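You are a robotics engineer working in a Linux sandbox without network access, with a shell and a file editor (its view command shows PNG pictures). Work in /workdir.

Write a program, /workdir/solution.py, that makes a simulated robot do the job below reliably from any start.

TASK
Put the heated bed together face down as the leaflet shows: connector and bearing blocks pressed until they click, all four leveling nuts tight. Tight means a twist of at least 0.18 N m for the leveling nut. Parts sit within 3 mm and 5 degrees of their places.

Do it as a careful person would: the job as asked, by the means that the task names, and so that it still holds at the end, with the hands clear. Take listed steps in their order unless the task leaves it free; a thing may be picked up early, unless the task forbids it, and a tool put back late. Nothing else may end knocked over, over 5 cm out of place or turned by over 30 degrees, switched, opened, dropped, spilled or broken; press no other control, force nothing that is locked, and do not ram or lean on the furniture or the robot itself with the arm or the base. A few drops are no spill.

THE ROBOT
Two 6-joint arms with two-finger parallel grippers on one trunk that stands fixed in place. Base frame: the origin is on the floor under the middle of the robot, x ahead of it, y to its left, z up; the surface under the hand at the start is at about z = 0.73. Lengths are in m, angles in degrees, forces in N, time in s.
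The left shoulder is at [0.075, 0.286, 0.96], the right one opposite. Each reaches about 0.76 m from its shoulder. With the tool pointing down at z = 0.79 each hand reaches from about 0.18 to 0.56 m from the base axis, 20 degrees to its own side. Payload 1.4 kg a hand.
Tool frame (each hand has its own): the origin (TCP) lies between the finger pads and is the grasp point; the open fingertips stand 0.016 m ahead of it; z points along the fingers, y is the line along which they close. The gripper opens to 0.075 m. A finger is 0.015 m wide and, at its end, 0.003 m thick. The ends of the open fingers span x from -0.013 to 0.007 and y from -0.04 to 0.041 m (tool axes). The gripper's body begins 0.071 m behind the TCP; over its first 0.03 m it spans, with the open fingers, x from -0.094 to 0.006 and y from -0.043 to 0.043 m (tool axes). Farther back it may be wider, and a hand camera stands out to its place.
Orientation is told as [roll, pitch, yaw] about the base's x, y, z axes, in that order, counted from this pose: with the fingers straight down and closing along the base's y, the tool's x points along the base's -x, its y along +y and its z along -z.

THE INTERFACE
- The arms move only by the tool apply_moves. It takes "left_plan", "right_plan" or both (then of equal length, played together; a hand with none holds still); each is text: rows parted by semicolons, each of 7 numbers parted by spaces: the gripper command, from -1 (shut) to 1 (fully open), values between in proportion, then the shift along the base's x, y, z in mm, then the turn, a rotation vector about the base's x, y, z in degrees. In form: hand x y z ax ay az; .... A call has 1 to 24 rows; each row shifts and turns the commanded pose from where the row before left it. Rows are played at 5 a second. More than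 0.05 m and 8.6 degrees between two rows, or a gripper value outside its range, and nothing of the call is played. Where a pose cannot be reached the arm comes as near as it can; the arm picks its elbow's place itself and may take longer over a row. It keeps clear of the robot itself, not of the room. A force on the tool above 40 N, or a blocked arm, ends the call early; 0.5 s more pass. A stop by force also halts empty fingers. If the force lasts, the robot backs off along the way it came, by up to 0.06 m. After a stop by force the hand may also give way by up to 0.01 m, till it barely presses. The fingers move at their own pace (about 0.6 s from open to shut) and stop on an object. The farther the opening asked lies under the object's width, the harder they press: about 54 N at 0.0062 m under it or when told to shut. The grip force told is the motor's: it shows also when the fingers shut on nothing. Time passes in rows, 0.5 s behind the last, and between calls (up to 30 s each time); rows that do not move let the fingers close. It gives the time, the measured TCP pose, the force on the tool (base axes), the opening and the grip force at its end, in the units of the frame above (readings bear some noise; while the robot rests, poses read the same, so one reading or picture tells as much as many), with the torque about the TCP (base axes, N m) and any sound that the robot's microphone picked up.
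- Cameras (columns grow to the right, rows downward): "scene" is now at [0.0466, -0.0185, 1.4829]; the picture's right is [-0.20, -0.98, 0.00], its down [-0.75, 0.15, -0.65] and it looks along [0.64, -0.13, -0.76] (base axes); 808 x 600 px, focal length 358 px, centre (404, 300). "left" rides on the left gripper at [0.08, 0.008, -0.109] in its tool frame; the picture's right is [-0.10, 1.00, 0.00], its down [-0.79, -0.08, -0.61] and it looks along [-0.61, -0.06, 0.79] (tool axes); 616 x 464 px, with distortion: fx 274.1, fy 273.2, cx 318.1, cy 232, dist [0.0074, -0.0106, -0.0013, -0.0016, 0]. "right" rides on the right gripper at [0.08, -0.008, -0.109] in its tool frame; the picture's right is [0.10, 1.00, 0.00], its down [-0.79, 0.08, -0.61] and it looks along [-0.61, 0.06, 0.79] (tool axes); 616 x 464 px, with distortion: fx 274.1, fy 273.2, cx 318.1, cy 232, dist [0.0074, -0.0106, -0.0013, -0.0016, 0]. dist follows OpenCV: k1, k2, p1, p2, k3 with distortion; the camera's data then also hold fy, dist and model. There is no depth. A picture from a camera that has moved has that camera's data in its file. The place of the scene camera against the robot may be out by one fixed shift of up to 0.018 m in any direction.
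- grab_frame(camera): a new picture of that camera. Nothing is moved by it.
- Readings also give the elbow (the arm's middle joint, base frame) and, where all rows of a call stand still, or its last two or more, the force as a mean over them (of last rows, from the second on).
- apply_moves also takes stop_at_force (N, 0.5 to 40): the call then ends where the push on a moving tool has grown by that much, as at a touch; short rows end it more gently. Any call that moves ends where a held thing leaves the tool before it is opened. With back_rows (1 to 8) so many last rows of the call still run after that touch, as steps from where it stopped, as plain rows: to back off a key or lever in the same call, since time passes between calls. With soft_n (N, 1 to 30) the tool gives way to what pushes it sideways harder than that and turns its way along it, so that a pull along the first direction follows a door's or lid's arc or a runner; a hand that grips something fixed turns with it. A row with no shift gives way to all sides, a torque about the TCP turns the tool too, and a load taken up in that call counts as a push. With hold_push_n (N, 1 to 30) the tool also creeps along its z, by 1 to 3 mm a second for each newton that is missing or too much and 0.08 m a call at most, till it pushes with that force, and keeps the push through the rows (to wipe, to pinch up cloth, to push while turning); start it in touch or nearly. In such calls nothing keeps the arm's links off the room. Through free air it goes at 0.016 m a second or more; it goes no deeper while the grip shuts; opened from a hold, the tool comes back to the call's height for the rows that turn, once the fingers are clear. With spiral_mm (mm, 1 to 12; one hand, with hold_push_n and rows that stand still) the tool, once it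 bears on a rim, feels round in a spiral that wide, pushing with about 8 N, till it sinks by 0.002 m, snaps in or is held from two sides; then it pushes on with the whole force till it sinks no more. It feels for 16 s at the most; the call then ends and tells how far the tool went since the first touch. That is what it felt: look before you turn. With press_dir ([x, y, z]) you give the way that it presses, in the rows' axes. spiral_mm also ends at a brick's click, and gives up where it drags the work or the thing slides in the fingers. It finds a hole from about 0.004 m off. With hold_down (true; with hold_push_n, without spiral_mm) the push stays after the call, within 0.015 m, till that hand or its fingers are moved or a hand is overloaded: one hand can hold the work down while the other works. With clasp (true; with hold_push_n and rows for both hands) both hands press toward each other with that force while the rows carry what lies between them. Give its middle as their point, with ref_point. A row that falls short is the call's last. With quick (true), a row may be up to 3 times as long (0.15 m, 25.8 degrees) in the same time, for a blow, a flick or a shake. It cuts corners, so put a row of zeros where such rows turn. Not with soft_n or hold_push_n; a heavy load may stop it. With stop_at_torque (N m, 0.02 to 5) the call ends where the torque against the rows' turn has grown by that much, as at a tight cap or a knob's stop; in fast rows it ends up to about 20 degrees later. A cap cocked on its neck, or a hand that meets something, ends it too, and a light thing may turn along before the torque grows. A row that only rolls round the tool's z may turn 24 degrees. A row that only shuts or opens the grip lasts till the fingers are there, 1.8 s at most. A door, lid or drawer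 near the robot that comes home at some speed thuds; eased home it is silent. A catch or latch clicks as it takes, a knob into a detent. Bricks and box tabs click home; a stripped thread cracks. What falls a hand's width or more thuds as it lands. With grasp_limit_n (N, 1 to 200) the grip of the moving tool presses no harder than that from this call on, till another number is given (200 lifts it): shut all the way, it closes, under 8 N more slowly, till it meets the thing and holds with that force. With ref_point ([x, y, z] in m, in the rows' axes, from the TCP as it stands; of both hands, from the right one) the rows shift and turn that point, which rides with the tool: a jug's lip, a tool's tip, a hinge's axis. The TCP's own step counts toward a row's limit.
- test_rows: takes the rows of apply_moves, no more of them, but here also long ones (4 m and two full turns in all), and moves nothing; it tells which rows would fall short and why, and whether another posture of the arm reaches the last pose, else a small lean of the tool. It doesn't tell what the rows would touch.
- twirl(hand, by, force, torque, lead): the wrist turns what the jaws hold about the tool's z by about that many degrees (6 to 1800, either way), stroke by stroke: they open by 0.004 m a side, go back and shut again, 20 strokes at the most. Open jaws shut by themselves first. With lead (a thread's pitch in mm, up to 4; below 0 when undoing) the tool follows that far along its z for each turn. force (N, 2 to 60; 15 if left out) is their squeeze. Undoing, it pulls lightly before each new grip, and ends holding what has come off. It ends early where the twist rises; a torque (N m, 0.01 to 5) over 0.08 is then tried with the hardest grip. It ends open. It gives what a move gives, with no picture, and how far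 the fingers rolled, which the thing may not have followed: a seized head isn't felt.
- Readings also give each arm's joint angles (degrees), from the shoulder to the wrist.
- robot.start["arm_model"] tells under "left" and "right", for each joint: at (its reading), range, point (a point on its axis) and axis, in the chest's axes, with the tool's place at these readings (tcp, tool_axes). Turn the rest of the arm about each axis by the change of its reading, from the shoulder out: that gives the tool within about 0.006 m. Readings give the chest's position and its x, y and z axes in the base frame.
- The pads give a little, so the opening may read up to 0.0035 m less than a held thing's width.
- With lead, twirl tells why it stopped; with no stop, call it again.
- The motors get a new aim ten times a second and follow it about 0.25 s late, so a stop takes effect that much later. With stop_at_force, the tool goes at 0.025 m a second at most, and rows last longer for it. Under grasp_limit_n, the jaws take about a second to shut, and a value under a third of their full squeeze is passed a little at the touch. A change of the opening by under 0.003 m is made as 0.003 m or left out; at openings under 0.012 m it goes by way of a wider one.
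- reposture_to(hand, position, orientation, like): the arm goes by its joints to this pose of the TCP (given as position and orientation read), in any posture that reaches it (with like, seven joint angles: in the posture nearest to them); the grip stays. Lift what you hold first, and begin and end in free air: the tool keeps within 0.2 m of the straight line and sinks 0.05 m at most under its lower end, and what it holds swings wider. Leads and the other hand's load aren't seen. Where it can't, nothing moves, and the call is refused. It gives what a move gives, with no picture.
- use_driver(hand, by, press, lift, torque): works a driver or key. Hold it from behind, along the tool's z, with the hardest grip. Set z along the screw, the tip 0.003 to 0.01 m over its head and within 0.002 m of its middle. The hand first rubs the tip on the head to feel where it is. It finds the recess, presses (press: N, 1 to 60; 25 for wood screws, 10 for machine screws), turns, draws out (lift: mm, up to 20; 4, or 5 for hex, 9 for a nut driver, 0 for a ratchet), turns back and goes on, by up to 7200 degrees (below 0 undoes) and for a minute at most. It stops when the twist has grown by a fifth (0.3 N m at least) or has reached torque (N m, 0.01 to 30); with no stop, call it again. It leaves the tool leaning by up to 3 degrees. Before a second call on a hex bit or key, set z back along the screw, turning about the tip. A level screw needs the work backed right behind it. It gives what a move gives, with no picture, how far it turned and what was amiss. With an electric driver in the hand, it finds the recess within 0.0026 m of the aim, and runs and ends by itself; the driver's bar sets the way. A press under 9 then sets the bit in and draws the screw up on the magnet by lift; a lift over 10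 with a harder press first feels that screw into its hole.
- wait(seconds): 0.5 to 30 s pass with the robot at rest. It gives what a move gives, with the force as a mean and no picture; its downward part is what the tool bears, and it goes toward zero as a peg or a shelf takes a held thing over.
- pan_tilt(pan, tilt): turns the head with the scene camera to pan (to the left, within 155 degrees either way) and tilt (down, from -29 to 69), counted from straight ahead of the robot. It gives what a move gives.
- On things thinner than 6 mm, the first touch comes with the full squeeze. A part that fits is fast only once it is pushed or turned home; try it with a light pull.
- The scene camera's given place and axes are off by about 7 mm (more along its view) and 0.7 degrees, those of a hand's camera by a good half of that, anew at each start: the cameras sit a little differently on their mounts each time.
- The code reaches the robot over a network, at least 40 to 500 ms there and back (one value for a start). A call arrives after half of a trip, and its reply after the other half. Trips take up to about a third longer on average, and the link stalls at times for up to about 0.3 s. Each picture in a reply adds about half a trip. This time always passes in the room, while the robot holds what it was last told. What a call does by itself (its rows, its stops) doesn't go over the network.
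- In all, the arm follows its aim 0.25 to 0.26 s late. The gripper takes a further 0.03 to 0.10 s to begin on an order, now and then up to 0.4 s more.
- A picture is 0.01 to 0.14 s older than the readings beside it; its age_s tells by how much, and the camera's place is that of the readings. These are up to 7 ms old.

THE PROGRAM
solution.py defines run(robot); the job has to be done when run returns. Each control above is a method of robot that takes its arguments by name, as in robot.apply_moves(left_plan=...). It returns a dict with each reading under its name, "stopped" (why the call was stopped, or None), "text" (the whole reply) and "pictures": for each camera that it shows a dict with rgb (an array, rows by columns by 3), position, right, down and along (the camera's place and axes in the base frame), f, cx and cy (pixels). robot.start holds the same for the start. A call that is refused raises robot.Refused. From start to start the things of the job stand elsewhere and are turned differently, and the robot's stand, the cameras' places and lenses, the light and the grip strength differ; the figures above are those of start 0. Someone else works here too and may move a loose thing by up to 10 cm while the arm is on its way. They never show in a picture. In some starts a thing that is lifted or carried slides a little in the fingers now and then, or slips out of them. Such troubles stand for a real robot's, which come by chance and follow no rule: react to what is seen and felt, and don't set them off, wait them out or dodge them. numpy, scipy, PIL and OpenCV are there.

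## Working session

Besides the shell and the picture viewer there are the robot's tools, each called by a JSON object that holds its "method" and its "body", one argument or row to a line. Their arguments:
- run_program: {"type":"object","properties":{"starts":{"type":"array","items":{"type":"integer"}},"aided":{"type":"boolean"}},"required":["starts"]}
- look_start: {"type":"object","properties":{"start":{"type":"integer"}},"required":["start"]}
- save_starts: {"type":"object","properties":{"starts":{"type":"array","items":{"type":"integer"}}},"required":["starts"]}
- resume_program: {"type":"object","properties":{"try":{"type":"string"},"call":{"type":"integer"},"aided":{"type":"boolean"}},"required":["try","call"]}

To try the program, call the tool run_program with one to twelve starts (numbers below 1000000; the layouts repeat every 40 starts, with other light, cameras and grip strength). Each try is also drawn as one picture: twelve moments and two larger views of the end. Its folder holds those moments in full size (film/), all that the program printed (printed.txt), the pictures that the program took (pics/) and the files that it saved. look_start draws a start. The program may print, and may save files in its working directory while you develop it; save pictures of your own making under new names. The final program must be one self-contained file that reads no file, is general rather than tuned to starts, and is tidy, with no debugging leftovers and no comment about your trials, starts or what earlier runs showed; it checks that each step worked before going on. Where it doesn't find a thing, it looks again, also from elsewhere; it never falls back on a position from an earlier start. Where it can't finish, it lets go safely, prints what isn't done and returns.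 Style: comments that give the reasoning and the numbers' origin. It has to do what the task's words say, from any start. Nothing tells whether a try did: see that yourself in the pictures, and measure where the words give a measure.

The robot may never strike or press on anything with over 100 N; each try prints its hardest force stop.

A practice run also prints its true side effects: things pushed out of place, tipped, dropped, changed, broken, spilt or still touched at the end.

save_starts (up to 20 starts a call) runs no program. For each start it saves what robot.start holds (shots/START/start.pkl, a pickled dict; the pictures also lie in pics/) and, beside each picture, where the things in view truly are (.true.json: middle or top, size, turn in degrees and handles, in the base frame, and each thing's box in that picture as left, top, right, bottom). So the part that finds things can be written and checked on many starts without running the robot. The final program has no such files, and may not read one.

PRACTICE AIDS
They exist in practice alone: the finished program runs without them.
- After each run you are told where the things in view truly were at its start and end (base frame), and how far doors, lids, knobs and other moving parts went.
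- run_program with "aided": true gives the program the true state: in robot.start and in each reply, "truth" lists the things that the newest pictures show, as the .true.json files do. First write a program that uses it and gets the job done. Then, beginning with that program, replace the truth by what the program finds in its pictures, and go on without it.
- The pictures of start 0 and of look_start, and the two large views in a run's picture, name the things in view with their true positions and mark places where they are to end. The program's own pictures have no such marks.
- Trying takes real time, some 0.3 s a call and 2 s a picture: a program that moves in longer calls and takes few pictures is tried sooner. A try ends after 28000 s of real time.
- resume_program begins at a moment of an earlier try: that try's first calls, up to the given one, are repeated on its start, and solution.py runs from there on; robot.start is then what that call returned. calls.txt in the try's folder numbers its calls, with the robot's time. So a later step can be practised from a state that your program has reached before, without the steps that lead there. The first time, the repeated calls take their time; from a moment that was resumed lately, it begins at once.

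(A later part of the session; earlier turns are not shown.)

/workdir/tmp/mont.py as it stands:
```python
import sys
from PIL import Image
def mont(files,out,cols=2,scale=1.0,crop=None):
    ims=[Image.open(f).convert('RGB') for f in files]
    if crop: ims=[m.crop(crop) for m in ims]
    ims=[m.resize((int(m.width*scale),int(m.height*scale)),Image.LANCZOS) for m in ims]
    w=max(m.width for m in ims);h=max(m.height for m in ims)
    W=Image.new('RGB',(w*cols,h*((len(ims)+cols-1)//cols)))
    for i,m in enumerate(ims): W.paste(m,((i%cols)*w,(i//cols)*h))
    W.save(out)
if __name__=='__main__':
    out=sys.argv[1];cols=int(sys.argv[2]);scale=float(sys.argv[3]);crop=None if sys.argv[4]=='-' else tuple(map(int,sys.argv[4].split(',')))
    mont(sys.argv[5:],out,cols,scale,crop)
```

```bash
cd /workdir; grep -n "TROUBLE\|TEXT" runs/043_start*/log.txt | cut -c1-230 | sed 's#runs/043_##' | head -70
```

```text
start101/log.txt:109:TEXT #263 432.8 apply_moves ['heard: snap']
start101/log.txt:218:TEXT #460 698.0 apply_moves ['heard: snap']
start101/log.txt:242:TEXT #507 755.2 apply_moves ['heard: snap']
start101/log.txt:291:TEXT #677 1084.3 apply_moves ['stopped in row 4 (right hand): the torque grew by the amount asked; the commanded pose is now the measured one']
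start101/log.txt:356:TEXT #866 1439.0 apply_moves ['stopped in row 21 (left hand): the torque grew by the amount asked; the commanded pose is now the measured one']
start101/log.txt:420:TEXT #1085 1856.1 apply_moves ['stopped in row 11 (left hand): the torque grew by the amount asked; the commanded pose is now the measured one']
start101/log.txt:479:TEXT #1270 2208.2 apply_moves ['stopped in row 16 (right hand): the torque grew by the amount asked; the commanded pose is now the measured one']
start102/log.txt:93:TEXT #260 451.4 apply_moves ['heard: snap']
start102/log.txt:202:TROUBLE the fingers did not get hold of the tall spacer 812.7 assemble do mount take
start102/log.txt:296:TEXT #753 1151.4 apply_moves ['heard: snap']
start102/log.txt:320:TEXT #798 1214.0 apply_moves ['heard: snap']
start102/log.txt:347:TEXT #871 1341.6 apply_moves ['stopped in row 24 (left hand): the torque grew by the amount asked; the commanded pose is now the measured one']
start102/log.txt:351:TEXT #892 1370.6 apply_moves ['stopped in row 4 (left hand): the torque grew by the amount asked; the commanded pose is now the measured one']
start102/log.txt:361:TEXT #940 1455.1 apply_moves ['stopped in row 4 (left hand): the torque grew by the amount asked; the commanded pose is now the measured one']
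start102/log.txt:367:TEXT #969 1499.3 apply_moves ['stopped in row 4 (left hand): the torque grew by the amount asked; the commanded pose is now the measured one']
start102/log.txt:399:TEXT #1040 1612.6 apply_moves ['stopped in row 4 (left hand): the torque grew by the amount asked; the commanded pose is now the measured one']
start102/log.txt:427:TEXT #1092 1685.1 apply_moves ['stopped in row 7 (left hand): the torque grew by the amount asked; the commanded pose is now the measured one']
start102/log.txt:478:TEXT #1236 1955.2 apply_moves ['stopped in row 4 (left hand): the torque grew by the amount asked; the commanded pose is now the measured one']
start102/log.txt:506:TEXT #1279 2004.8 apply_moves ['stopped in row 4 (left hand): the torque grew by the amount asked; the commanded pose is now the measured one']
start102/log.txt:536:TEXT #1332 2082.2 apply_moves ['stopped in row 21 (left hand): the torque grew by the amount asked; the commanded pose is now the measured one']
start102/log.txt:586:TEXT #1490 2415.8 apply_moves ['stopped in row 22 (left hand): the torque grew by the amount asked; the commanded pose is now the measured one']
start102/log.txt:654:TEXT #1712 2822.7 apply_moves ['stopped in row 11 (left hand): the torque grew by the amount asked; the commanded pose is now the measured one']
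start107/log.txt:87:TEXT #268 483.1 apply_moves ['stopped in row 5 (right hand): the held thing left the tool; the commanded pose is now the measured one']
start107/log.txt:88:TROUBLE the right arm was stopped on its way: stopped in row 5 (right hand): the held thing left the tool; the commanded pose is now the measured one 483.1 assemble do mount put_on travel travel
start107/log.txt:156:TEXT #418 684.8 apply_moves ['stopped in row 1 (left hand): the force on the tool passed its limit at 41 N (the readings are from after the stop); the commanded pose is now the measured one']
start107/log.txt:225:TEXT #558 885.8 apply_moves ['heard: snap']
start107/log.txt:257:TEXT #634 1000.4 apply_moves ['heard: snap']
start107/log.txt:304:TEXT #802 1352.4 apply_moves ['stopped in row 3 (right hand): the torque grew by the amount asked; the commanded pose is now the measured one']
start107/log.txt:363:TEXT #1003 1735.2 apply_moves ['stopped in row 12 (right hand): the torque grew by the amount asked; the commanded pose is now the measured one']
start107/log.txt:416:TEXT #1193 2109.1 apply_moves ['stopped in row 22 (right hand): the torque grew by the amount asked; the commanded pose is now the measured one']
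start107/log.txt:471:TEXT #1400 2486.9 apply_moves ['stopped in row 6 (right hand): the torque grew by the amount asked; the commanded pose is now the measured one']
start107/log.txt:499:TEXT #1454 2553.9 apply_moves ['stopped in row 20 (right hand): the torque grew by the amount asked; the commanded pose is now the measured one']
start81/log.txt:56:TEXT #193 386.8 apply_moves ['stopped in row 7 (right hand): the held thing left the tool; the commanded pose is now the measured one']
start81/log.txt:57:TROUBLE the right arm was stopped on its way: stopped in row 7 (right hand): the held thing left the tool; the commanded pose is now the measured one 386.8 assemble do mount set_down travel travel
start81/log.txt:113:TEXT #342 653.4 apply_moves ['heard: snap']
start81/log.txt:234:TEXT #614 1053.2 apply_moves ['heard: snap']
start81/log.txt:258:TEXT #654 1108.5 apply_moves ['heard: snap']
start81/log.txt:305:TEXT #807 1446.7 apply_moves ['stopped in row 3 (right hand): the torque grew by the amount asked; the commanded pose is now the measured one']
start81/log.txt:359:TEXT #978 1810.9 apply_moves ['stopped in row 21 (right hand): the torque grew by the amount asked; the commanded pose is now the measured one']
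start81/log.txt:415:TEXT #1148 2176.1 apply_moves ['stopped in row 24 (right hand): the torque grew by the amount asked; the commanded pose is now the measured one']
start81/log.txt:442:TEXT #1209 2272.1 apply_moves ['stopped in row 4 (right hand): the torque grew by the amount asked; the commanded pose is now the measured one']
start81/log.txt:501:TEXT #1400 2664.2 apply_moves ['stopped in row 14 (right hand): the torque grew by the amount asked; the commanded pose is now the measured one']
start84/log.txt:156:TEXT #373 645.9 apply_moves ['heard: snap']
start84/log.txt:274:TEXT #612 984.5 apply_moves ['heard: snap']
start84/log.txt:297:TEXT #654 1044.2 apply_moves ['heard: snap']
start84/log.txt:345:TEXT #828 1415.5 apply_moves ['stopped in row 4 (left hand): the torque grew by the amount asked; the commanded pose is now the measured one']
start84/log.txt:413:TEXT #1066 1862.2 apply_moves ['stopped in row 10 (left hand): the torque grew by the amount asked; the commanded pose is now the measured one']
start84/log.txt:449:TEXT #1177 2049.8 apply_moves ['stopped in row 24 (left hand): the torque grew by the amount asked; the commanded pose is now the measured one']
start84/log.txt:469:TEXT #1267 2261.6 apply_moves ['stopped in row 22 (left hand): the torque grew by the amount asked; the commanded pose is now the measured one']
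start84/log.txt:529:TEXT #1450 2641.9 apply_moves ['stopped in row 22 (left hand): the torque grew by the amount asked; the commanded pose is now the measured one']
start88/log.txt:147:TROUBLE the connector does not go in 509.9 assemble do mount put_on fit_connector
start88/log.txt:180:TEXT #398 633.4 apply_moves ['heard: snap']
start88/log.txt:287:TEXT #602 908.9 apply_moves ['heard: snap']
start88/log.txt:310:TEXT #641 957.8 apply_moves ['heard: snap']
start88/log.txt:358:TEXT #814 1313.2 apply_moves ['stopped in row 3 (left hand): the torque grew by the amount asked; the commanded pose is now the measured one']
start88/log.txt:418:TEXT #1010 1686.1 apply_moves ['stopped in row 4 (right hand): the torque grew by the amount asked; the commanded pose is now the measured one']
start88/log.txt:476:TEXT #1189 2038.0 apply_moves ['stopped in row 24 (right hand): the torque grew by the amount asked; the commanded pose is now the measured one']
start88/log.txt:528:TEXT #1350 2373.9 apply_moves ['stopped in row 24 (left hand): the torque grew by the amount asked; the commanded pose is now the measured one']
start90/log.txt:51:TROUBLE the strain relief is no longer where it was 478.4 assemble do mount take
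start90/log.txt:157:TEXT #406 916.8 apply_moves ['heard: snap']
start90/log.txt:267:TEXT #626 1314.7 apply_moves ['heard: snap']
start90/log.txt:294:TEXT #678 1417.4 apply_moves ['heard: snap']
start90/log.txt:347:TEXT #857 1859.2 apply_moves ['stopped in row 10 (right hand): the torque grew by the amount asked; the commanded pose is now the measured one']
start90/log.txt:405:TEXT #1037 2291.6 apply_moves ['stopped in row 21 (right hand): the torque grew by the amount asked; the commanded pose is now the measured one']
start90/log.txt:457:TEXT #1202 2708.3 apply_moves ['stopped in row 22 (left hand): the torque grew by the amount asked; the commanded pose is now the measured one']
start90/log.txt:518:TEXT #1405 3199.3 apply_moves ['stopped in row 11 (left hand): the torque grew by the amount asked; the commanded pose is now the measured one']
start94/log.txt:1:TROUBLE the left camera does not see the plate well enough 84.3 assemble calibrate
start94/log.txt:2:TROUBLE the left camera does not see the plate well enough 164.9 assemble calibrate
start94/log.txt:130:TEXT #420 874.2 apply_moves ['heard: snap']
start94/log.txt:209:TROUBLE the carriage is no longer where it was 1203.5 assemble do mount take
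```

```bash
cd /workdir; cat src/80_fitting.py
```

```text
# ---------------------------------------------------------------------------
# Putting a part on. The holes are at most half a mm wider than their pegs, and
# cameras and pulses are good to about one; the pegs' round tips and a search
# make up the rest.
# ---------------------------------------------------------------------------

# Where to try, in steps along and across the camera's line of sight. A single picture tells least along it.
SEARCH = [(0, 0), (0, 0), (1, 0), (-1, 0), (0.5, 0.8), (0.5, -0.8), (-0.5, 0.8), (-0.5, -0.8), (2, 0), (-2, 0), (0, 0)]


def off_seat(hold, seat, **options):
    """Looks how far the part, which bears on the assembly, is from its seat."""
    hold.cell.gauge.loosen(0.4 * MM, rad(0.2))
    at = difference(hold.look(strained=True, at_plate=True, **options), hold.cell.plate @ seat)
    P('  at', sighted(hold, at), 'read', sighted(hold, difference(hold.pose, hold.cell.plate @ seat))[:3], hold.arm.reading('force'))  #D
    return at


def line_up(hold, entry, within):
    """Brings the part to where the shoulder alone lowers it to the entry, a pose on the plate, by turns looking
    and pulsing. within: the allowed miss across (mm), in lean and in turn (degrees). Gives how high it hangs."""
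    cell, arm, within = hold.cell, hold.arm, np.r_[within[0] * MM, rad(within[1:])]
    short = (cell.plate @ entry)[2, 3] + 5 * MM - hold.pose[2, 3]
    if short > 2 * MM:
        hold.lift(short)
    if arm.adrift:
        arm.anchor(arm.q)
    for attempt in range(7):
        hold.look(slid=not attempt, at_plate=True)
        if hold.view.on_plate is None and attempt > 2:
            raise Trouble("the bed plate is no longer where it was")
        target = cell.plate @ entry
        tool = hold.tool_for(target)
        if not attempt and not hold.suits(tool, Terrain(cell.things())):
            raise Trouble(f"the {hold.kind.name} has shifted too far in the fingers")
        shoulder, gap = arm.levers(hold.point)[:, 1], difference(target, hold.pose)
        miss = shoulder * gap[2] / shoulder[2] - gap
        # After three rounds, anything will do from where the search still has a chance.
        allowed, sunken = (1.3 * within, 0) if attempt < 3 else (within + np.r_[2 * MM, rad([2, 1.5])], 2.5 * MM)
        near = np.array([norm(miss[:2]), norm(miss[3:5]), abs(miss[5])]) < allowed
        if near.all() and -8 * MM < gap[2] < sunken and hold.view.on_plate is not None:
            P('  try', hold.arm.reply['time'], 'looks', attempt + 1, 'miss', sighted(hold, miss), 'height', -gap[2] * 1e3)  #D
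            return -gap[2]
        if attempt in (0, 1, 3, 4) and (not near[1] or norm(gap[:3]) > 25 * MM):
            # A glide strays by up to a centimetre, so it keeps well above the pegs.
            if -gap[2] < 10 * MM:
                hold.lift(gap[2] + 14 * MM)
            straight(arm, hold.tool_for(moved(target, shoulder * 14 * MM / shoulder[2])), 5 * MM)
        arm.aim(tool, hold.point, within, (1.5 * MM, 6 * MM), 7)
    raise Trouble(f"the hand does not get the {hold.kind.name} over its place")


def feel_top(hold, seat, top):
    """For parts that sink only some 4 mm as they go on, which a picture alone does not tell for sure. Sets the part
    on the very top of its pegs, that many mm over its seat, 4.5 mm beside the holes: along the closing line, so
    that it does not swing in the fingers. Gives the height at which it is seen there, to compare later looks with."""
    cell, terrain = hold.cell, Terrain(hold.cell.things())
    closing = cell.plate[:3, :3].T @ unit(hold.arm.tool()[:3, 1] * (1, 1, 0))
    places = [shifted(seat, (aside * closing + top * UP) * MM) for aside in (4.5, -4.5)]
    tools = [hold.tool_for(cell.plate @ T) for T in places]
    costs = np.minimum(posture_costs(hold.arm, np.array(tools)), 9) - 200 * terrain.room(tools, hold.carry.width)
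    for _ in range(2):
        hold.arm.lower(line_up(hold, places[costs.argmin()], (1, 2, 3)) + 8 * MM, hold.point)
        at = off_seat(hold, seat)[:3]
        if hold.view.on_plate and 3 * MM < abs(at @ cell.plate[:3, :3] @ closing) < 6.5 * MM:
            slide = hold.misjudged(at - top * MM * UP, (np.inf, np.inf, 0.5))
            hold.correct(slide)
            hold.felt = True
            return (at + slide)[2] / MM
    return top


def start_on(hold, seat, entry, deep, pitch, within, twist=0):
    """Lowers the part here and there over its seat until it has gone on. All in mm and degrees.
    entry: how high over its seat it meets the peg. deep: how far it has sunk from there once it has found the way.
    pitch: the step of the search. within: as in line_up. twist: of the wobble."""
    arm, entry, deep = hold.arm, entry * MM, deep * MM
    along = hold.cell.plate[:3, :3].T @ unit((hold.pose - arm.camera())[:3, 3] * (1, 1, 0))
    for i, (ahead, aside) in enumerate(np.array(SEARCH) * pitch * MM):
        height = line_up(hold, shifted(seat, ahead * along + aside * np.cross(UP, along) + entry * UP), within)
        command = arm.lower(height + deep + 7 * MM, hold.point)  # presses with 3 to 5 N
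        for size in rad([1.2, 2.5]):
            if hold.pose[2, 3] > (hold.cell.plate @ seat)[2, 3] + entry - deep - 2 * MM:
                arm.wobble(command, size, rad(twist) + size / 2)
        if hold.snapped:
            return
        at = off_seat(hold, seat)[:3]
        slide = hold.misjudged(at, (0.8, 0.8, np.inf))  # supposing that it is on the peg
        if norm(at[:2]) < 5 * MM and at[2] + slide[2] < entry - deep:
            hold.correct(slide)
            return
        if norm(at[:2]) < 5 * MM and i == 0 and not hold.felt and at[2] > entry - 0.7 * deep:
            hold.correct(hold.misjudged(at - entry * UP, (np.inf, np.inf, 1)))
    raise Trouble(f"the {hold.kind.name} does not go on")


def slide_home(hold, seat):
    """Down the stud, 12 mm at a time, and at last 3 mm more than is left, which presses with about 2 N."""
    height = hold.part.pose[2, 3] - (hold.cell.plate @ seat)[2, 3]
    while height > 14 * MM:
        hold.lift(-12 * MM)
        height = min(off_seat(hold, seat, slid=True)[2], height - 6 * MM)
    hold.lift(-height - 3 * MM)


def press(arm, point):
    """Bears straight down at a point of the tool, harder and harder until something is heard. Beyond some 28 N the
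    robot soon takes the arm for blocked and eases off, so the last two pushes are only brief ones."""
    start, earlier = arm.q, len(arm.sounds)
    for force in (10, 16, 22, 28, 34, 41):
        command = start + arm.strain(-force * UP, point)
        going = arm.play([start + arm.strain((3 - force) * UP, point), command, command])
        P('  press', force, going, arm.reading('force'), deg(arm.q - start), arm.sounds[earlier:])  #D
        if arm.sounds[earlier:] or (not going and "blocked" not in arm.reply["stopped"]):
            break
    if going:
        arm.play([arm.q + share * (command - arm.q) for share in (0.6, 0.3, 0)])


def press_in(hold):
    if not hold.snapped:
        press(hold.arm, hold.point)
    return hold.snapped


# The studs' round tips end 31 mm over the plate and bear from about 29.5 mm; the relief's pin and the socket are
# 7 mm high, the carriage's pins 6 mm.

def fit_relief(hold, seat):
    """Onto the stud, then turned about that until the second hole meets its pin."""
    start_on(hold, seat, 29.5, 5, 1.6, (0.6, 2, 1.5))
    start_on(hold, seat, 7, 3, 0, (3, 3, 1.2), 3)
    slide_home(hold, seat)


def fit_spacer(hold, seat):
    start_on(hold, seat, 29.5 - seat[2, 3] / MM, 5, 1.6, (0.6, 2, 30))
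    slide_home(hold, seat)


def fit_carriage(hold, seat):
    start_on(hold, seat, 12, 4, 1.2, (0.6, 1.5, 0.5))
    slide_home(hold, seat)


def fit_block(hold, seat):
    hold.arm.set_opening(0, HARDEST)
    for _ in range(3):
        start_on(hold, seat, feel_top(hold, seat, 6), 2.3, 1, (0.5, 1.5, 1.5), 1)
        if press_in(hold):
            return
        at = off_seat(hold, seat, slid=True)[:3]
        if at[2] < 3 * MM and norm(at[:2]) < 1.5 * MM:
            # It is on its pins, but held so askew that its edge bears on the carriage. Loosened, it rights itself.
            hold.loosen(shifted(seat, START_HEIGHTS[BLOCK] * UP))
            if press_in(hold):
                return
        hold.felt = False  # pressing may have shifted it in the fingers
    raise Trouble("the bearing block does not click")


def fit_connector(hold, seat):
    """The plug (16 x 9) has 0.4 mm to spare in the socket and no chamfer, so set down flat it only rests on the rim.
    Tipped, one corner dips 1 mm into the opening from anywhere within 3 mm. That corner is drawn into the
    socket's, where the plug sinks; then it is set upright and pressed."""
    cell, arm, tries = hold.cell, hold.arm, []
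    arm.set_opening(0, HARDEST)
    terrain = Terrain(cell.things())
    for corner in np.array([(x, y, 0) for x in (-1, 1) for y in (-1, 1)]):
        tipped = pose(rot(rad([-9 * corner[1], 6 * corner[0], 0])), (corner * (5.2, 1.7, 0) + 6 * UP) * MM)
        entry = seat @ tipped @ pose(p=-corner * (8, 4.5, 0) * MM)
        tool = hold.tool_for(cell.plate @ entry)
        if hold.suits(shifted(tool, -4 * MM * UP), terrain):
            tries.append((min(posture_costs(arm, tool[None])[0], 99), entry, seat[:3, :3] @ unit(corner)))
    for _, entry, towards in sorted(tries, key=lambda t: t[0])[:3] * 2:
        arm.lower(line_up(hold, entry, (0.9, 2, 1)) + 4 * MM, hold.point)
        touching, start = off_seat(hold, seat)[2], arm.q
        for side, down in ((2.5, 2), (4.5, 2.5), (3.5, 7)):  # N; the plate begins to slide at about 5 N
            arm.wobble(start + arm.strain(side * cell.plate[:3, :3] @ towards - down * UP, hold.point), 0, rad(2))
            off_seat(hold, seat)  #D
        at = off_seat(hold, seat, slid=True)
        if at[2] < max(touching - 2 * MM, 4 * MM) and norm(at[:2]) < 4 * MM:
            upright = [moved(arm.tool() @ pose(p=hold.point), -t * at * (0, 0, 0, 1, 1, 0)) for t in eased(6)]
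            down = arm.spring(-6 * UP, hold.point)
            arm.glide([arm.reach(T @ pose(p=-hold.point)) + down for T in upright])
            off_seat(hold, seat, slid=True)  #D
            if press_in(hold):
                return
    raise Trouble("the connector does not go in")


def seated(kind, seat):
    """The entry for a part that has just been put on."""
    part = Part(kind, seat)
    part.raised = START_HEIGHTS.get(kind, 0.0)
    return part


def put_on(hold, seat, fit):
    """Carries the part to its seat on the plate, fits it and lets go. Gives its entry among the mounted."""
    cell = hold.cell
    pegs = max(seat[2, 3] + 7 * MM, 31 * MM * (hold.kind is not CONNECTOR))
    hold.travel(hold.tool_for(shifted(cell.plate @ seat, (pegs - seat[2, 3] + 17 * MM) * UP)))
    part = seated(hold.kind, seat)
    try:
        fit(hold, seat)
    except Trouble:
        if not hold.snapped:
            raise
    if hold.snapped:
        part.raised, part.tight = 0.0, True
    cell.mounted.append(part)
    hold.let_go()
    cell.gauge.loosen(1 * MM, rad(0.5))
    return part


def press_home(cell, part):
    """Presses a connector or block that may be sitting loose in its place, with the shut fingertips."""
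    def top():
        return apply(cell.plate @ part.pose, part.kind.shape.corners[:, 2].max() * UP)

    terrain, arm = Terrain(cell.things()), cell.use(cell.nearer_arm(top()))
    axes = [tool_axes(bearing(arm, top()) + a, b) for a in rad(range(-90, 91, 15)) for b in rad(range(0, 31, 6))]
    tools = np.array([pose(R, top() + 4 * MM * UP - R @ TIPS) for R in axes])
    R = axes[(posture_costs(arm, tools) + 9 * (terrain.room(tools, 0) < 2 * MM)).argmin()]
    arm.set_opening(0, HARDEST)
    travel(arm, arm.reach(pose(R, top() + 18 * MM * UP - R @ TIPS)), exact=True)
    if cell.look(arm, at_plate=True).on_plate is None:
        raise Trouble("the bed plate is no longer where it was")
    T = pose(R, top() - R @ TIPS)
    arm.aim(T, TIPS, (1.2 * MM, rad(3), rad(10)), (4 * MM, 9 * MM))
    arm.lower(3 * MM - arm.gap(T, TIPS)[2], TIPS)
    press(arm, TIPS)
    rise(arm, 35 * MM)
    part.raised, part.tight = 0.0, True


def in_place(cell, part, views=()):
    """Whether a mounted part shows at its seat, within the 3 mm and 5 degrees of the task, in one of these
    pictures or else in one of two more."""
    views, kind = list(views), part.kind
    for i in range(len(views) + 2):
        if i == len(views):
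            centre = apply(cell.plate, part.centre)
            views.append(cell.look_at(cell.nearer_arm(centre), centre, views))
        seat = shifted(cell.plate @ part.pose, part.raised * UP)
        sight = Sight(views[i], kind, cell.assembly(but=part))
        T, score = refine([sight], seat, spread((0.5, 0.5, 2), (1.5, 1.5, 2)), reaches=(5, 4, 3, 2, 1.5))
        off = difference(T, seat)
        P('  in place?', kind.name, score, mmdeg(off), views[i].on_plate, truth_gap(cell, Part(kind, seat))); shot(views[i], kind, T, f'in {score:.2f}')  #D
        if views[i].on_plate is not None and score > FITS:
            if norm(off[:3]) < 2.5 * MM and norm(off[3:6 if kind.period else 5]) < rad(4):
                return True
    if all(view.on_plate is None for view in views[-2:]):
        raise Trouble("the bed plate is no longer where it was")
    return False


def has_gone(cell, part, views):
    """Whether pictures show a mounted part's place, but none its colour. This works under the carriage too, where
    few edges show. Up to two pictures are added to views."""
    inside = np.vstack([solid.mean(0) + (solid - solid.mean(0)) * (0.8, 0.8, share)
                        for solid in part.kind.shape.solids for share in (0.7, 0.25)])
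    first, shares = len(views), []
    for i in range(first + 2):
        points = apply(cell.plate @ part.pose, inside)
        if i == len(views):
            views.append(cell.look_at(cell.nearer_arm(points[0]), points, views[first:]))
        view, pixels = views[i], views[i].project(points)
        clear = view.shows(pixels) & ~covered(points, view.eye, cell.assembly(but=part))
        if view.on_plate is not None and clear.sum() >= 12:
            shares.append(sample(view.tint(part.kind), pixels)[clear].mean())
            P('  gone?', part.kind.name, shares[-1], clear.sum(), i, view.on_plate)  #D
            if shares[-1] > 0.25:  # a part that is there has 0.5 to 1
                return False
    return bool(shares)
```

```bash
cd /workdir; sed -n 62,175p runs/043_start107/log.txt | cut -c1-250
```

```text
  at [-0.3 -0.2 -0.   2.3  0.7 -0.3] read [-0.2  0.3 -1.2] [-0.4, -0.8, 2.7]
   depth fix [ 0.   0.2 -0.1]
  in place? strain relief 0.67 [ 0.1 -0.1 -0.1 -0.2  0.6 -0.5] 115 #203 TRUE-mine [-1.  -0.5 -0.3] tilt 0 yaw -1
SAVED c01_203 call 203 cpu 32.57
===== 297.1 connector  cost 10.54 left from [345.2  53.5 748. ] 90.0 to [367.5 211.2 748. ] 90.0 tilts 0.0 0.0 [ -0.  -11.5  15. ] 18.0 [-26.  30. 123.  26.  -1. -95.]
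  take connector 0.88 [ 0.3  1.4  0.  -0.  -0.  -0.9] 66 open 45.3 #208 TRUE-mine [ 0.5  0.3 -0. ] tilt 90 yaw -0
  take connector 0.89 [-0.1  0.2 -0.  -0.  -0.  -0.3] 67 open 45.3 #210 TRUE-mine [ 0.6 -0.   0. ] tilt 90 yaw 0
  shut 17.0 18.0 34.6
   look 0.82 75  moved [ 0.2 -0.1 -0.   0.  -0.   0. ] 0 #213 TRUE-mine [ 0.5 -0.1  0.1] tilt 90 yaw 0
   look 0.76 68  moved [0. 0. 0. 0. 0. 0.] 1 #218 TRUE-mine [ 0.6  0.6 -0.2] tilt 90 yaw -1
  set [-1.9  0.1 -0.6  0.   0.4 -0.4]
examine connector False 0.82 [360.6 202.6 747.5] [360.6 202.4 748. ] tilt 90.0 #227 TRUE-mine [ 1.   0.3 -0. ] tilt 90 yaw -0
===== 381.8 connector  cost 7.32 right from [360.6 202.4 748. ] 90.0 to [ 432.5 -357.5  742. ] 0.0 tilts 48.0 42.0 [ -0.  -11.5  24. ] 18.0 [-30.  62.  81.  58.  35. -54.]
  take connector 0.96 [ 1.  -2.3 -0.8  0.  -0.   0.1] 0 open 45.3 #233 TRUE-mine [-0.1  2.6  0.8] tilt 90 yaw -0
  take connector 0.82 [-2.5  3.7  0.3  0.   0.   0.9] 0 open 45.3 #237 TRUE-mine [ 2.3 -1.1  0.5] tilt 90 yaw -1
  shut 17.0 18.0 35.4
   look 0.77 0  moved [ 0.6 -0.3  0.   0.  -0.  -0. ] 0 #242 TRUE-mine [ 3.2 -2.2  0.5] tilt 90 yaw 0
   look 0.91 0  moved [0. 0. 0. 0. 0. 0.] 1 #247 TRUE-mine [0.5 1.9 1.5] tilt 1 yaw 0
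  set [-3.1  2.7 -1.8  0.6  0.8  0.1]
examine connector False 0.86 [ 429.6 -354.9  750.2] [ 430.3 -354.1  752. ] tilt 0.0 #256 TRUE-mine [-0.5  1.9 -0. ] tilt 0 yaw -0
===== 467.8 connector final cost 1.53 right from [ 430.3 -354.1  752. ] 0.0 to [ 416.2 -144.   746.8] 0.0 tilts 0.0 0.0 [ 0.   0.  26.5] 12.0 [ 22.  45.  91.  40.  -0. -26.]
  take connector 0.82 [-1.4 -0.5 -0.   0.  -0.  -0.9] 0 open 39.0 #260 TRUE-mine [0.8 2.4 0. ] tilt 0 yaw 0
  take connector 0.84 [ 0.7 -0.2 -0.   0.  -0.   0.5] 0 open 39.0 #262 TRUE-mine [0.2 2.6 0. ] tilt 0 yaw 0
  shut 11.2 12.0 28.7
   look 0.69 0  moved [ 0.9 -0.8 -0.  -0.  -0.   0.1] 0 #266 TRUE-mine [-0.8  2.7  0. ] tilt 1 yaw 1
TEXT #268 483.1 apply_moves ['stopped in row 5 (right hand): the held thing left the tool; the commanded pose is now the measured one']
TROUBLE the right arm was stopped on its way: stopped in row 5 (right hand): the held thing left the tool; the commanded pose is now the measured one 483.1 assemble do mount put_on travel travel
  in place? strain relief 0.72 [ 0.1 -0.2 -0.7 -1.   1.6  0.3] 134 #278 TRUE-mine [-1.  -0.5 -0.3] tilt 0 yaw -1
  in place? connector 0.37 [-0.4  0.4  0.5  1.8  0.9  0.9] 126 #280 TRUE-mine [  36.1 -209.2   -9.3] tilt 90 yaw -44
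  in place? connector 0.46 [-0.4 -0.9  0.4 -2.4  1.3  1.6] 149 #282 TRUE-mine [  36.1 -209.2   -9.3] tilt 90 yaw -44
spots short spacer [(0.77, 268, 95), (0.28, 415, 597), (0.18, 463, 597)]
spots tall spacer [(0.9, 433, 137), (0.84, 385, 50), (0.56, 395, 597), (0.54, 375, 505), (0.49, 483, 597)]
spots carriage [(0.85, 543, 167)]
spots bearing block [(0.81, 365, -313), (0.64, 303, -48)]
spots leveling nut [(0.95, 598, -330), (0.94, 533, -355), (0.93, 405, -198), (0.87, 620, -153), (0.58, 545, 595), (0.58, 503, 597)]
SAVED c01_296 call 296 cpu 43.16
  press 10 True [1.2, 0.9, 7.5] [-0.   1.   0.8  0.2  0.1 -0. ] []
  press 16 True [0.1, 0.4, 11.1] [ 0.   1.2  0.8  0.   0.1 -0.1] []
  press 22 True [2.0, 1.5, 18.3] [ 0.   1.4  0.9 -0.   0.1 -0. ] []
  press 28 True [1.3, 1.6, 24.1] [ 0.1  1.6  1.3 -0.1  0.2 -0.1] []
  press 34 True [1.7, 1.2, 27.5] [ 0.1  2.1  1.3 -0.1  0.2 -0.1] []
  press 41 True [2.5, 2.0, 32.7] [ 0.1  2.4  1.3 -0.2  0.2 -0.1] []
SAVED c02_312 call 312 cpu 43.42
===== 550.5 short spacer final cost 1.35 right from [265.9 100.6 736.5] 0.0 to [ 475.5 -141.8  753.8] 0.0 tilts 18.0 18.0 [-3.6  0.  18.4] 16.0 [21. 41. 97. 21.  6. 19.]
  take short spacer 0.91 [ 1.1 -0.2 -0.   0.   0.   0. ] 0 open 43.5 #316 TRUE-mine [-0.7  0.5 -0.5] tilt 0 yaw 0
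  take short spacer 0.9 [ 0.1  0.6 -0.  -0.   0.   0. ] 0 open 43.5 #319 TRUE-mine [-0.8 -0.1 -0.5] tilt 0 yaw 0
  shut 13.6 16.0 30.8
   look 0.78 0  moved [ 0.7 -0.4 -0.   0.   0.   0. ] 0 #322 TRUE-mine [-0.7 -0.9  0.5] tilt 0 yaw 0
   look 0.73 148  moved [0. 0. 0. 0. 0. 0.] 1 #326 TRUE-mine [-1.9 -0.8  0.9] tilt 0 yaw 0
   look 0.77 140  moved [0. 0. 0. 0. 0. 0.] 0 #331 TRUE-mine [-1.5 -0.8  0.1] tilt 1 yaw -0
   look 0.74 136  moved [0. 0. 0. 0. 0. 0.] 0 #334 TRUE-mine [-1.6 -0.6  0.1] tilt 1 yaw -0
   look 0.77 142  moved [0. 0. 0. 0. 0. 0.] 0 #336 TRUE-mine [-1.1 -1.   0.2] tilt 1 yaw -0
  try 579.9 looks 4 miss [-0.3 -0.4  0.  -0.4 -0.2 -0.6] height 3.01
   look 0.76 130 S moved [0. 0. 0. 0. 0. 0.] 0 #339 TRUE-mine [-0.3 -0.3  0.3] tilt 0 yaw -0
  at [ 0.3 -0.  15.4 -0.1  0.1 -0.9] read [-0.3 -0.4 14.9] [-1.8, -0.5, 1.5]
   depth fix [-0.2 -0.2  0.2]
   look 0.73 117 S moved [0. 0. 0. 0. 0. 0.] 1 #341 TRUE-mine [-0.5 -0.4  0.2] tilt 0 yaw -0
  at [ 0.5 -0.2  4.5 -0.1 -0.  -0.9] read [ 0.1 -0.7  3.9] [0.5, 0.4, 1.5]
  in place? short spacer 0.83 [ 0.2 -0.1  0.2  1.4 -1.7  0. ] 123 #345 TRUE-mine [-0.  -0.1 -0.3] tilt 0 yaw 0
SAVED c03_345 call 345 cpu 46.68
===== 591.8 tall spacer final cost 1.19 right from [385.9  48.1 751. ] 0.0 to [ 364.9 -135.8  748.8] 0.0 tilts 18.0 18.0 [-2.8  0.  20.6] 16.0 [ 30.  25. 126.   7.  -6. -18.]
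  take tall spacer 0.89 [-2.6  1.8 -0.1 -0.   0.   0. ] 74 open 43.9 #349 TRUE-mine [1.8 0.8 0.1] tilt 0 yaw -0
  take tall spacer 0.88 [ 0.  0. -0. -0. -0.  0.] 74 open 43.9 #351 TRUE-mine [1.9 0.9 0.1] tilt 0 yaw 0
  shut 13.5 16.0 34.1
   look 0.81 74  moved [ 1.6 -0.9 -0.  -0.   0.   0. ] 0 #357 TRUE-mine [-1.4  0.2  0.5] tilt 0 yaw 0
   look 0.8 134  moved [0. 0. 0. 0. 0. 0.] 1 #361 TRUE-mine [-0.2  0.6  0.5] tilt 0 yaw 0
   look 0.74 130  moved [0. 0. 0. 0. 0. 0.] 0 #365 TRUE-mine [-0.7  0.3  0.4] tilt 1 yaw 0
   look 0.8 130  moved [0. 0. 0. 0. 0. 0.] 0 #368 TRUE-mine [-0.9  0.7  0.4] tilt 1 yaw -0
  try 619.6 looks 3 miss [ 0.1  0.3  0.   0.2 -0.3 -2.6] height 4.26
   look 0.67 128 S moved [0. 0. 0. 0. 0. 0.] 0 #370 TRUE-mine [-0.4  0.5  0.5] tilt 1 yaw 0
  at [ 0.1 -0.6 20.7 -0.2  0.2 -2. ] read [-0.3 -0.6 20.5] [-1.2, -0.8, 1.3]
   depth fix [-0.1 -0.   0. ]
   look 0.71 121 S moved [0. 0. 0. 0. 0. 0.] 1 #372 TRUE-mine [-0.2  0.5  0. ] tilt 0 yaw 0
  at [-0.1 -0.5  9.2 -0.2  0.  -2.1] read [-0.2 -0.9  8.7] [0.0, 0.1, 0.3]
  in place? tall spacer 0.87 [-0.3 -0.4  0.1 -1.6 -1.   0. ] 116 #376 TRUE-mine [-0.1  0.   0.2] tilt 0 yaw 0
SAVED c04_376 call 376 cpu 48.76
===== 520.7 tall spacer final cost 1.17 left from [432.2 136.2 751. ] 0.0 to [369.1 -28.  748.8] 0.0 tilts 18.0 18.0 [-2.8  0.  20.6] 16.0 [-46.  45.  91.  24.  -2.  -2.]
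  take tall spacer 0.9 [-0.3  0.8  0.   0.  -0.   0.1] 82 open 43.0 #381 TRUE-mine [ 1.3 -0.  -0. ] tilt 0 yaw -0
  take tall spacer 0.89 [0.6 0.  0.  0.  0.  0. ] 50 open 43.0 #387 TRUE-mine [ 0.8  0.1 -0. ] tilt 0 yaw -0
  shut 13.5 16.0 34.4
   look 0.63 68  moved [-0.  -0.5  0.   0.   0.  -0. ] 0 #390 TRUE-mine [ 1.1  0.7 -0.1] tilt 0 yaw -0
   look 0.74 132  moved [0. 0. 0. 0. 0. 0.] 1 #394 TRUE-mine [ 0.9  1.3 -0.2] tilt 0 yaw 0
   look 0.71 126  moved [0. 0. 0. 0. 0. 0.] 0 #397 TRUE-mine [ 0.7  0.3 -0.1] tilt 1 yaw -0
  try 657.0 looks 2 miss [ 0.   0.2  0.   0.4 -0.2 -0.9] height 0.8
   look 0.71 121 S moved [0. 0. 0. 0. 0. 0.] 0 #400 TRUE-mine [0.5 1.4 0.2] tilt 0 yaw 0
  at [-0.1 -0.5 22.   0.2  0.1 -1.2] read [-1.2 -0.5 21.3] [-0.2, 1.5, 1.3]
   depth fix [ 0.  -0.1 -0.1]
   look 0.79 118 S moved [ 0.  -0.1 -0.1  0.1  0.   0. ] 1 #402 TRUE-mine [0.5 1.3 0.6] tilt 0 yaw 0
  at [-0.1 -0.4 12.6  0.3 -0.1 -1.2] read [-1.  -0.5 11.8] [-1.2, -0.8, 0.7]
  in place? tall spacer 0.93 [-0.8  0.8  0.8 -1.1 -0.4 -0. ] 117 #406 TRUE-mine [0.  1.1 0.2] tilt 0 yaw -0
SAVED c05_406 call 406 cpu 50.58
===== 669.6 tall spacer final cost 3.36 left from [316.9 293.6 739. ] 0.0 to [479.3 -32.9 748.8] 0.0 tilts 30.0 30.0 [-6.7  0.  23.7] 16.0 [-37.  53.  80.  17.  -6. -10.]
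  take tall spacer 0.87 [ 0.5 -2.4  0.  -0.  -0.  -0. ] 0 open 43.9 #410 TRUE-mine [ 1.2  1.  -0. ] tilt 0 yaw -0
  take tall spacer 0.81 [ 0.7 -1.9  0.  -0.  -0.  -0. ] 0 open 43.9 #417 TRUE-mine [ 0.5  2.8 -0. ] tilt 0 yaw -0
TEXT #418 684.8 apply_moves ['stopped in row 1 (left hand): the force on the tool passed its limit at 41 N (the readings are from after the stop); the commanded pose is now the measured one']
  shut 13.4 16.0 31.9
   look 0.79 0  moved [-0.4 -0.5 -0.  -0.   0.   0. ] 0 #421 TRUE-mine [ 1.   2.9 -0.2] tilt 1 yaw 0
   look 0.84 133  moved [0. 0. 0. 0. 0. 0.] 1 #425 TRUE-mine [-1.   1.3  0.3] tilt 1 yaw 0
   look 0.8 122  moved [0. 0. 0. 0. 0. 0.] 0 #430 TRUE-mine [-1.1  1.7  0.7] tilt 1 yaw 0
   look 0.81 122  moved [0. 0. 0. 0. 0. 0.] 0 #432 TRUE-mine [-0.4  1.4  0.7] tilt 1 yaw 0
  try 703.1 looks 3 miss [ 0.4 -0.   0.   0.7  0.8  0.8] height 4.97
   look 0.78 114 S moved [0. 0. 0. 0. 0. 0.] 0 #436 TRUE-mine [-0.5  0.7  0.7] tilt 1 yaw -0
  at [ 1.6 -0.5 23.5  0.7  0.8  0.1] read [ 0.8 -0.2 23. ] [-0.3, 0.6, 0.6]
   depth fix [-0.8  0.9  0.6]
   look 0.77 97 S moved [0. 0. 0. 0. 0. 0.] 1 #438 TRUE-mine [ 0.3 -0.4  0.6] tilt 1 yaw -0
  at [ 0.3 -0.4 16.6  0.7  0.8  0.1] read [-0.5 -0.1 16.2] [-1.3, 0.8, 1.6]
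   look 0.79 80 S moved [0. 0. 0. 0. 0. 0.] 1 #440 TRUE-mine [-0.7  0.   0.1] tilt 1 yaw -0
  at [ 1.2  0.  10.1  0.8  0.4  0.1] read [0.3 0.5 9.3] [-0.2, -0.4, 1.3]
  in place? tall spacer 0.91 [ 0.2  0.2  0.9 -1.8 -1.8  0. ] 120 #444 TRUE-mine [ 1.1 -1.   0.2] tilt 0 yaw -0
SAVED c06_444 call 444 cpu 54.3
  gone? strain relief 1.0 50 0 136
  gone? short spacer 1.0 48 0 136
  gone? tall spacer 0.99 48 0 136
  gone? tall spacer 0.94 48 0 136
```

```bash
cd /workdir; grep -n "TROUBLE\|TEXT" runs/043_start9[468]/log.txt | grep -v "torque grew" | cut -c1-230 | sed 's#runs/043_##'; cat tmp/pp.py
```

```text
start94/log.txt:1:TROUBLE the left camera does not see the plate well enough 84.3 assemble calibrate
start94/log.txt:2:TROUBLE the left camera does not see the plate well enough 164.9 assemble calibrate
start94/log.txt:130:TEXT #420 874.2 apply_moves ['heard: snap']
start94/log.txt:209:TROUBLE the carriage is no longer where it was 1203.5 assemble do mount take
start94/log.txt:270:TEXT #753 1514.3 apply_moves ['heard: snap']
start94/log.txt:291:TEXT #790 1578.0 apply_moves ['heard: snap']
start96/log.txt:64:TEXT #236 463.8 apply_moves ['stopped in row 9 (left hand): the held thing left the tool; the commanded pose is now the measured one']
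start96/log.txt:65:TROUBLE the left arm was stopped on its way: stopped in row 9 (left hand): the held thing left the tool; the commanded pose is now the measured one 463.8 assemble do mount set_down travel travel
start96/log.txt:112:TEXT #330 620.9 apply_moves ['heard: snap']
start96/log.txt:239:TEXT #630 1068.2 apply_moves ['heard: snap']
start96/log.txt:262:TEXT #668 1121.1 apply_moves ['heard: snap']
start96/log.txt:414:TROUBLE the leveling nut does not go on 1995.6 assemble do mount put_on fit_nut start_on
start98/log.txt:110:TEXT #287 571.7 apply_moves ['heard: snap']
start98/log.txt:192:TEXT #447 812.7 apply_moves ['stopped in row 8 (right hand): the held thing left the tool; the commanded pose is now the measured one']
start98/log.txt:193:TROUBLE the right arm was stopped on its way: stopped in row 8 (right hand): the held thing left the tool; the commanded pose is now the measured one 812.7 assemble do mount put_on travel travel
start98/log.txt:245:TEXT #573 1032.0 apply_moves ['heard: snap']
start98/log.txt:253:TEXT #602 1073.9 apply_moves ['stopped in row 5 (right hand): the held thing left the tool; the commanded pose is now the measured one']
start98/log.txt:254:TROUBLE the bearing block has slipped out of the fingers 1084.2 assemble do mount put_on fit_block feel_top line_up look
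start98/log.txt:282:TEXT #695 1239.0 apply_moves ['stopped in row 3 (left hand): the arm was blocked; the commanded pose is now the measured one']
start98/log.txt:284:TEXT #696 1241.1 apply_moves ['stopped in row 6 (left hand): the arm was blocked; the commanded pose is now the measured one']
start98/log.txt:286:TEXT #697 1243.2 apply_moves ['stopped in row 7 (left hand): the arm was blocked; the commanded pose is now the measured one']
start98/log.txt:288:TEXT #698 1245.5 apply_moves ['stopped in row 8 (left hand): the arm was blocked; the commanded pose is now the measured one']
start98/log.txt:290:TEXT #699 1247.8 apply_moves ['stopped in row 8 (left hand): the arm was blocked; the commanded pose is now the measured one']
start98/log.txt:296:TEXT #705 1257.7 apply_moves ['stopped in row 3 (left hand): the arm was blocked; the commanded pose is now the measured one']
start98/log.txt:298:TEXT #706 1259.9 apply_moves ['stopped in row 6 (left hand): the arm was blocked; the commanded pose is now the measured one']
start98/log.txt:300:TEXT #707 1262.0 apply_moves ['stopped in row 7 (left hand): the arm was blocked; the commanded pose is now the measured one']
start98/log.txt:302:TEXT #708 1264.2 apply_moves ['stopped in row 8 (left hand): the arm was blocked; the commanded pose is now the measured one']
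start98/log.txt:304:TEXT #709 1266.5 apply_moves ['stopped in row 8 (left hand): the arm was blocked; the commanded pose is now the measured one']
start98/log.txt:367:TEXT #871 1529.9 apply_moves ['stopped in row 3 (left hand): the arm was blocked; the commanded pose is now the measured one']
start98/log.txt:369:TEXT #872 1532.0 apply_moves ['stopped in row 6 (left hand): the arm was blocked; the commanded pose is now the measured one']
start98/log.txt:371:TEXT #873 1534.1 apply_moves ['stopped in row 7 (left hand): the arm was blocked; the commanded pose is now the measured one']
start98/log.txt:373:TEXT #874 1536.3 apply_moves ['stopped in row 8 (left hand): the arm was blocked; the commanded pose is now the measured one']
start98/log.txt:375:TEXT #875 1538.6 apply_moves ['stopped in row 8 (left hand): the arm was blocked; the commanded pose is now the measured one']
start98/log.txt:437:TEXT #1021 1780.5 apply_moves ['stopped in row 3 (left hand): the arm was blocked; the commanded pose is now the measured one']
start98/log.txt:439:TEXT #1022 1782.7 apply_moves ['heard: snap', 'stopped in row 6 (left hand): the arm was blocked; the commanded pose is now the measured one']
start98/log.txt:539:TEXT #1356 2507.2 apply_moves ['heard: pop']
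start98/log.txt:540:TEXT #1357 2508.6 apply_moves ['heard: snap']
start98/log.txt:542:TROUBLE the leveling nut or the plate is not where it should be 2508.6 assemble do screw_down stroke grip_at look
start98/log.txt:543:TROUBLE the bed plate is not to be made out 2548.6 assemble take_stock check_plate
start98/log.txt:544:TROUBLE the bed plate is not to be made out 2587.7 assemble take_stock check_plate
start98/log.txt:545:TROUBLE the bed plate is not to be made out 2627.0 assemble take_stock check_plate
start98/log.txt:546:TROUBLE the bed plate is not to be made out 2666.4 assemble take_stock check_plate
start98/log.txt:547:TROUBLE the bed plate is not to be made out 2707.1 assemble take_stock check_plate
start98/log.txt:548:TROUBLE the bed plate is not to be made out 2746.8 assemble take_stock check_plate
start98/log.txt:549:TROUBLE the bed plate is not to be made out 2786.2 assemble take_stock check_plate
start98/log.txt:550:TROUBLE the bed plate is not to be made out 2826.0 assemble take_stock check_plate
start98/log.txt:551:TROUBLE the bed plate is not to be made out 2866.0 assemble take_stock check_plate
"""pp.py RUN cols scale call...: montage of the full pictures of these calls (lo-hi ranges allowed)"""
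import glob,os,sys
sys.path.insert(0,'/workdir/tmp')
from mont import mont
run=sys.argv[1]
calls=[int(l.split()[0]) for l in open(f'/workdir/runs/{run}/calls.txt') if 'grab_frame' in l]
fs=sorted(glob.glob(f'/workdir/runs/{run}/pics/*.png'),key=lambda f:int(os.path.basename(f).split('_')[0])); fs=[f for f in fs if not os.path.basename(f).startswith('000')]
d=dict(zip(calls[-len(fs):],fs)); sel=[]
for a in sys.argv[4:]:
    lo,hi=(a.split('-')+[a])[:2]; sel+=[c for c in d if int(lo)<=c<=int(hi)]
print(sel)
mont([d[c] for c in sel],'/workdir/tmp/m.jpg',int(sys.argv[2]),float(sys.argv[3]))
```

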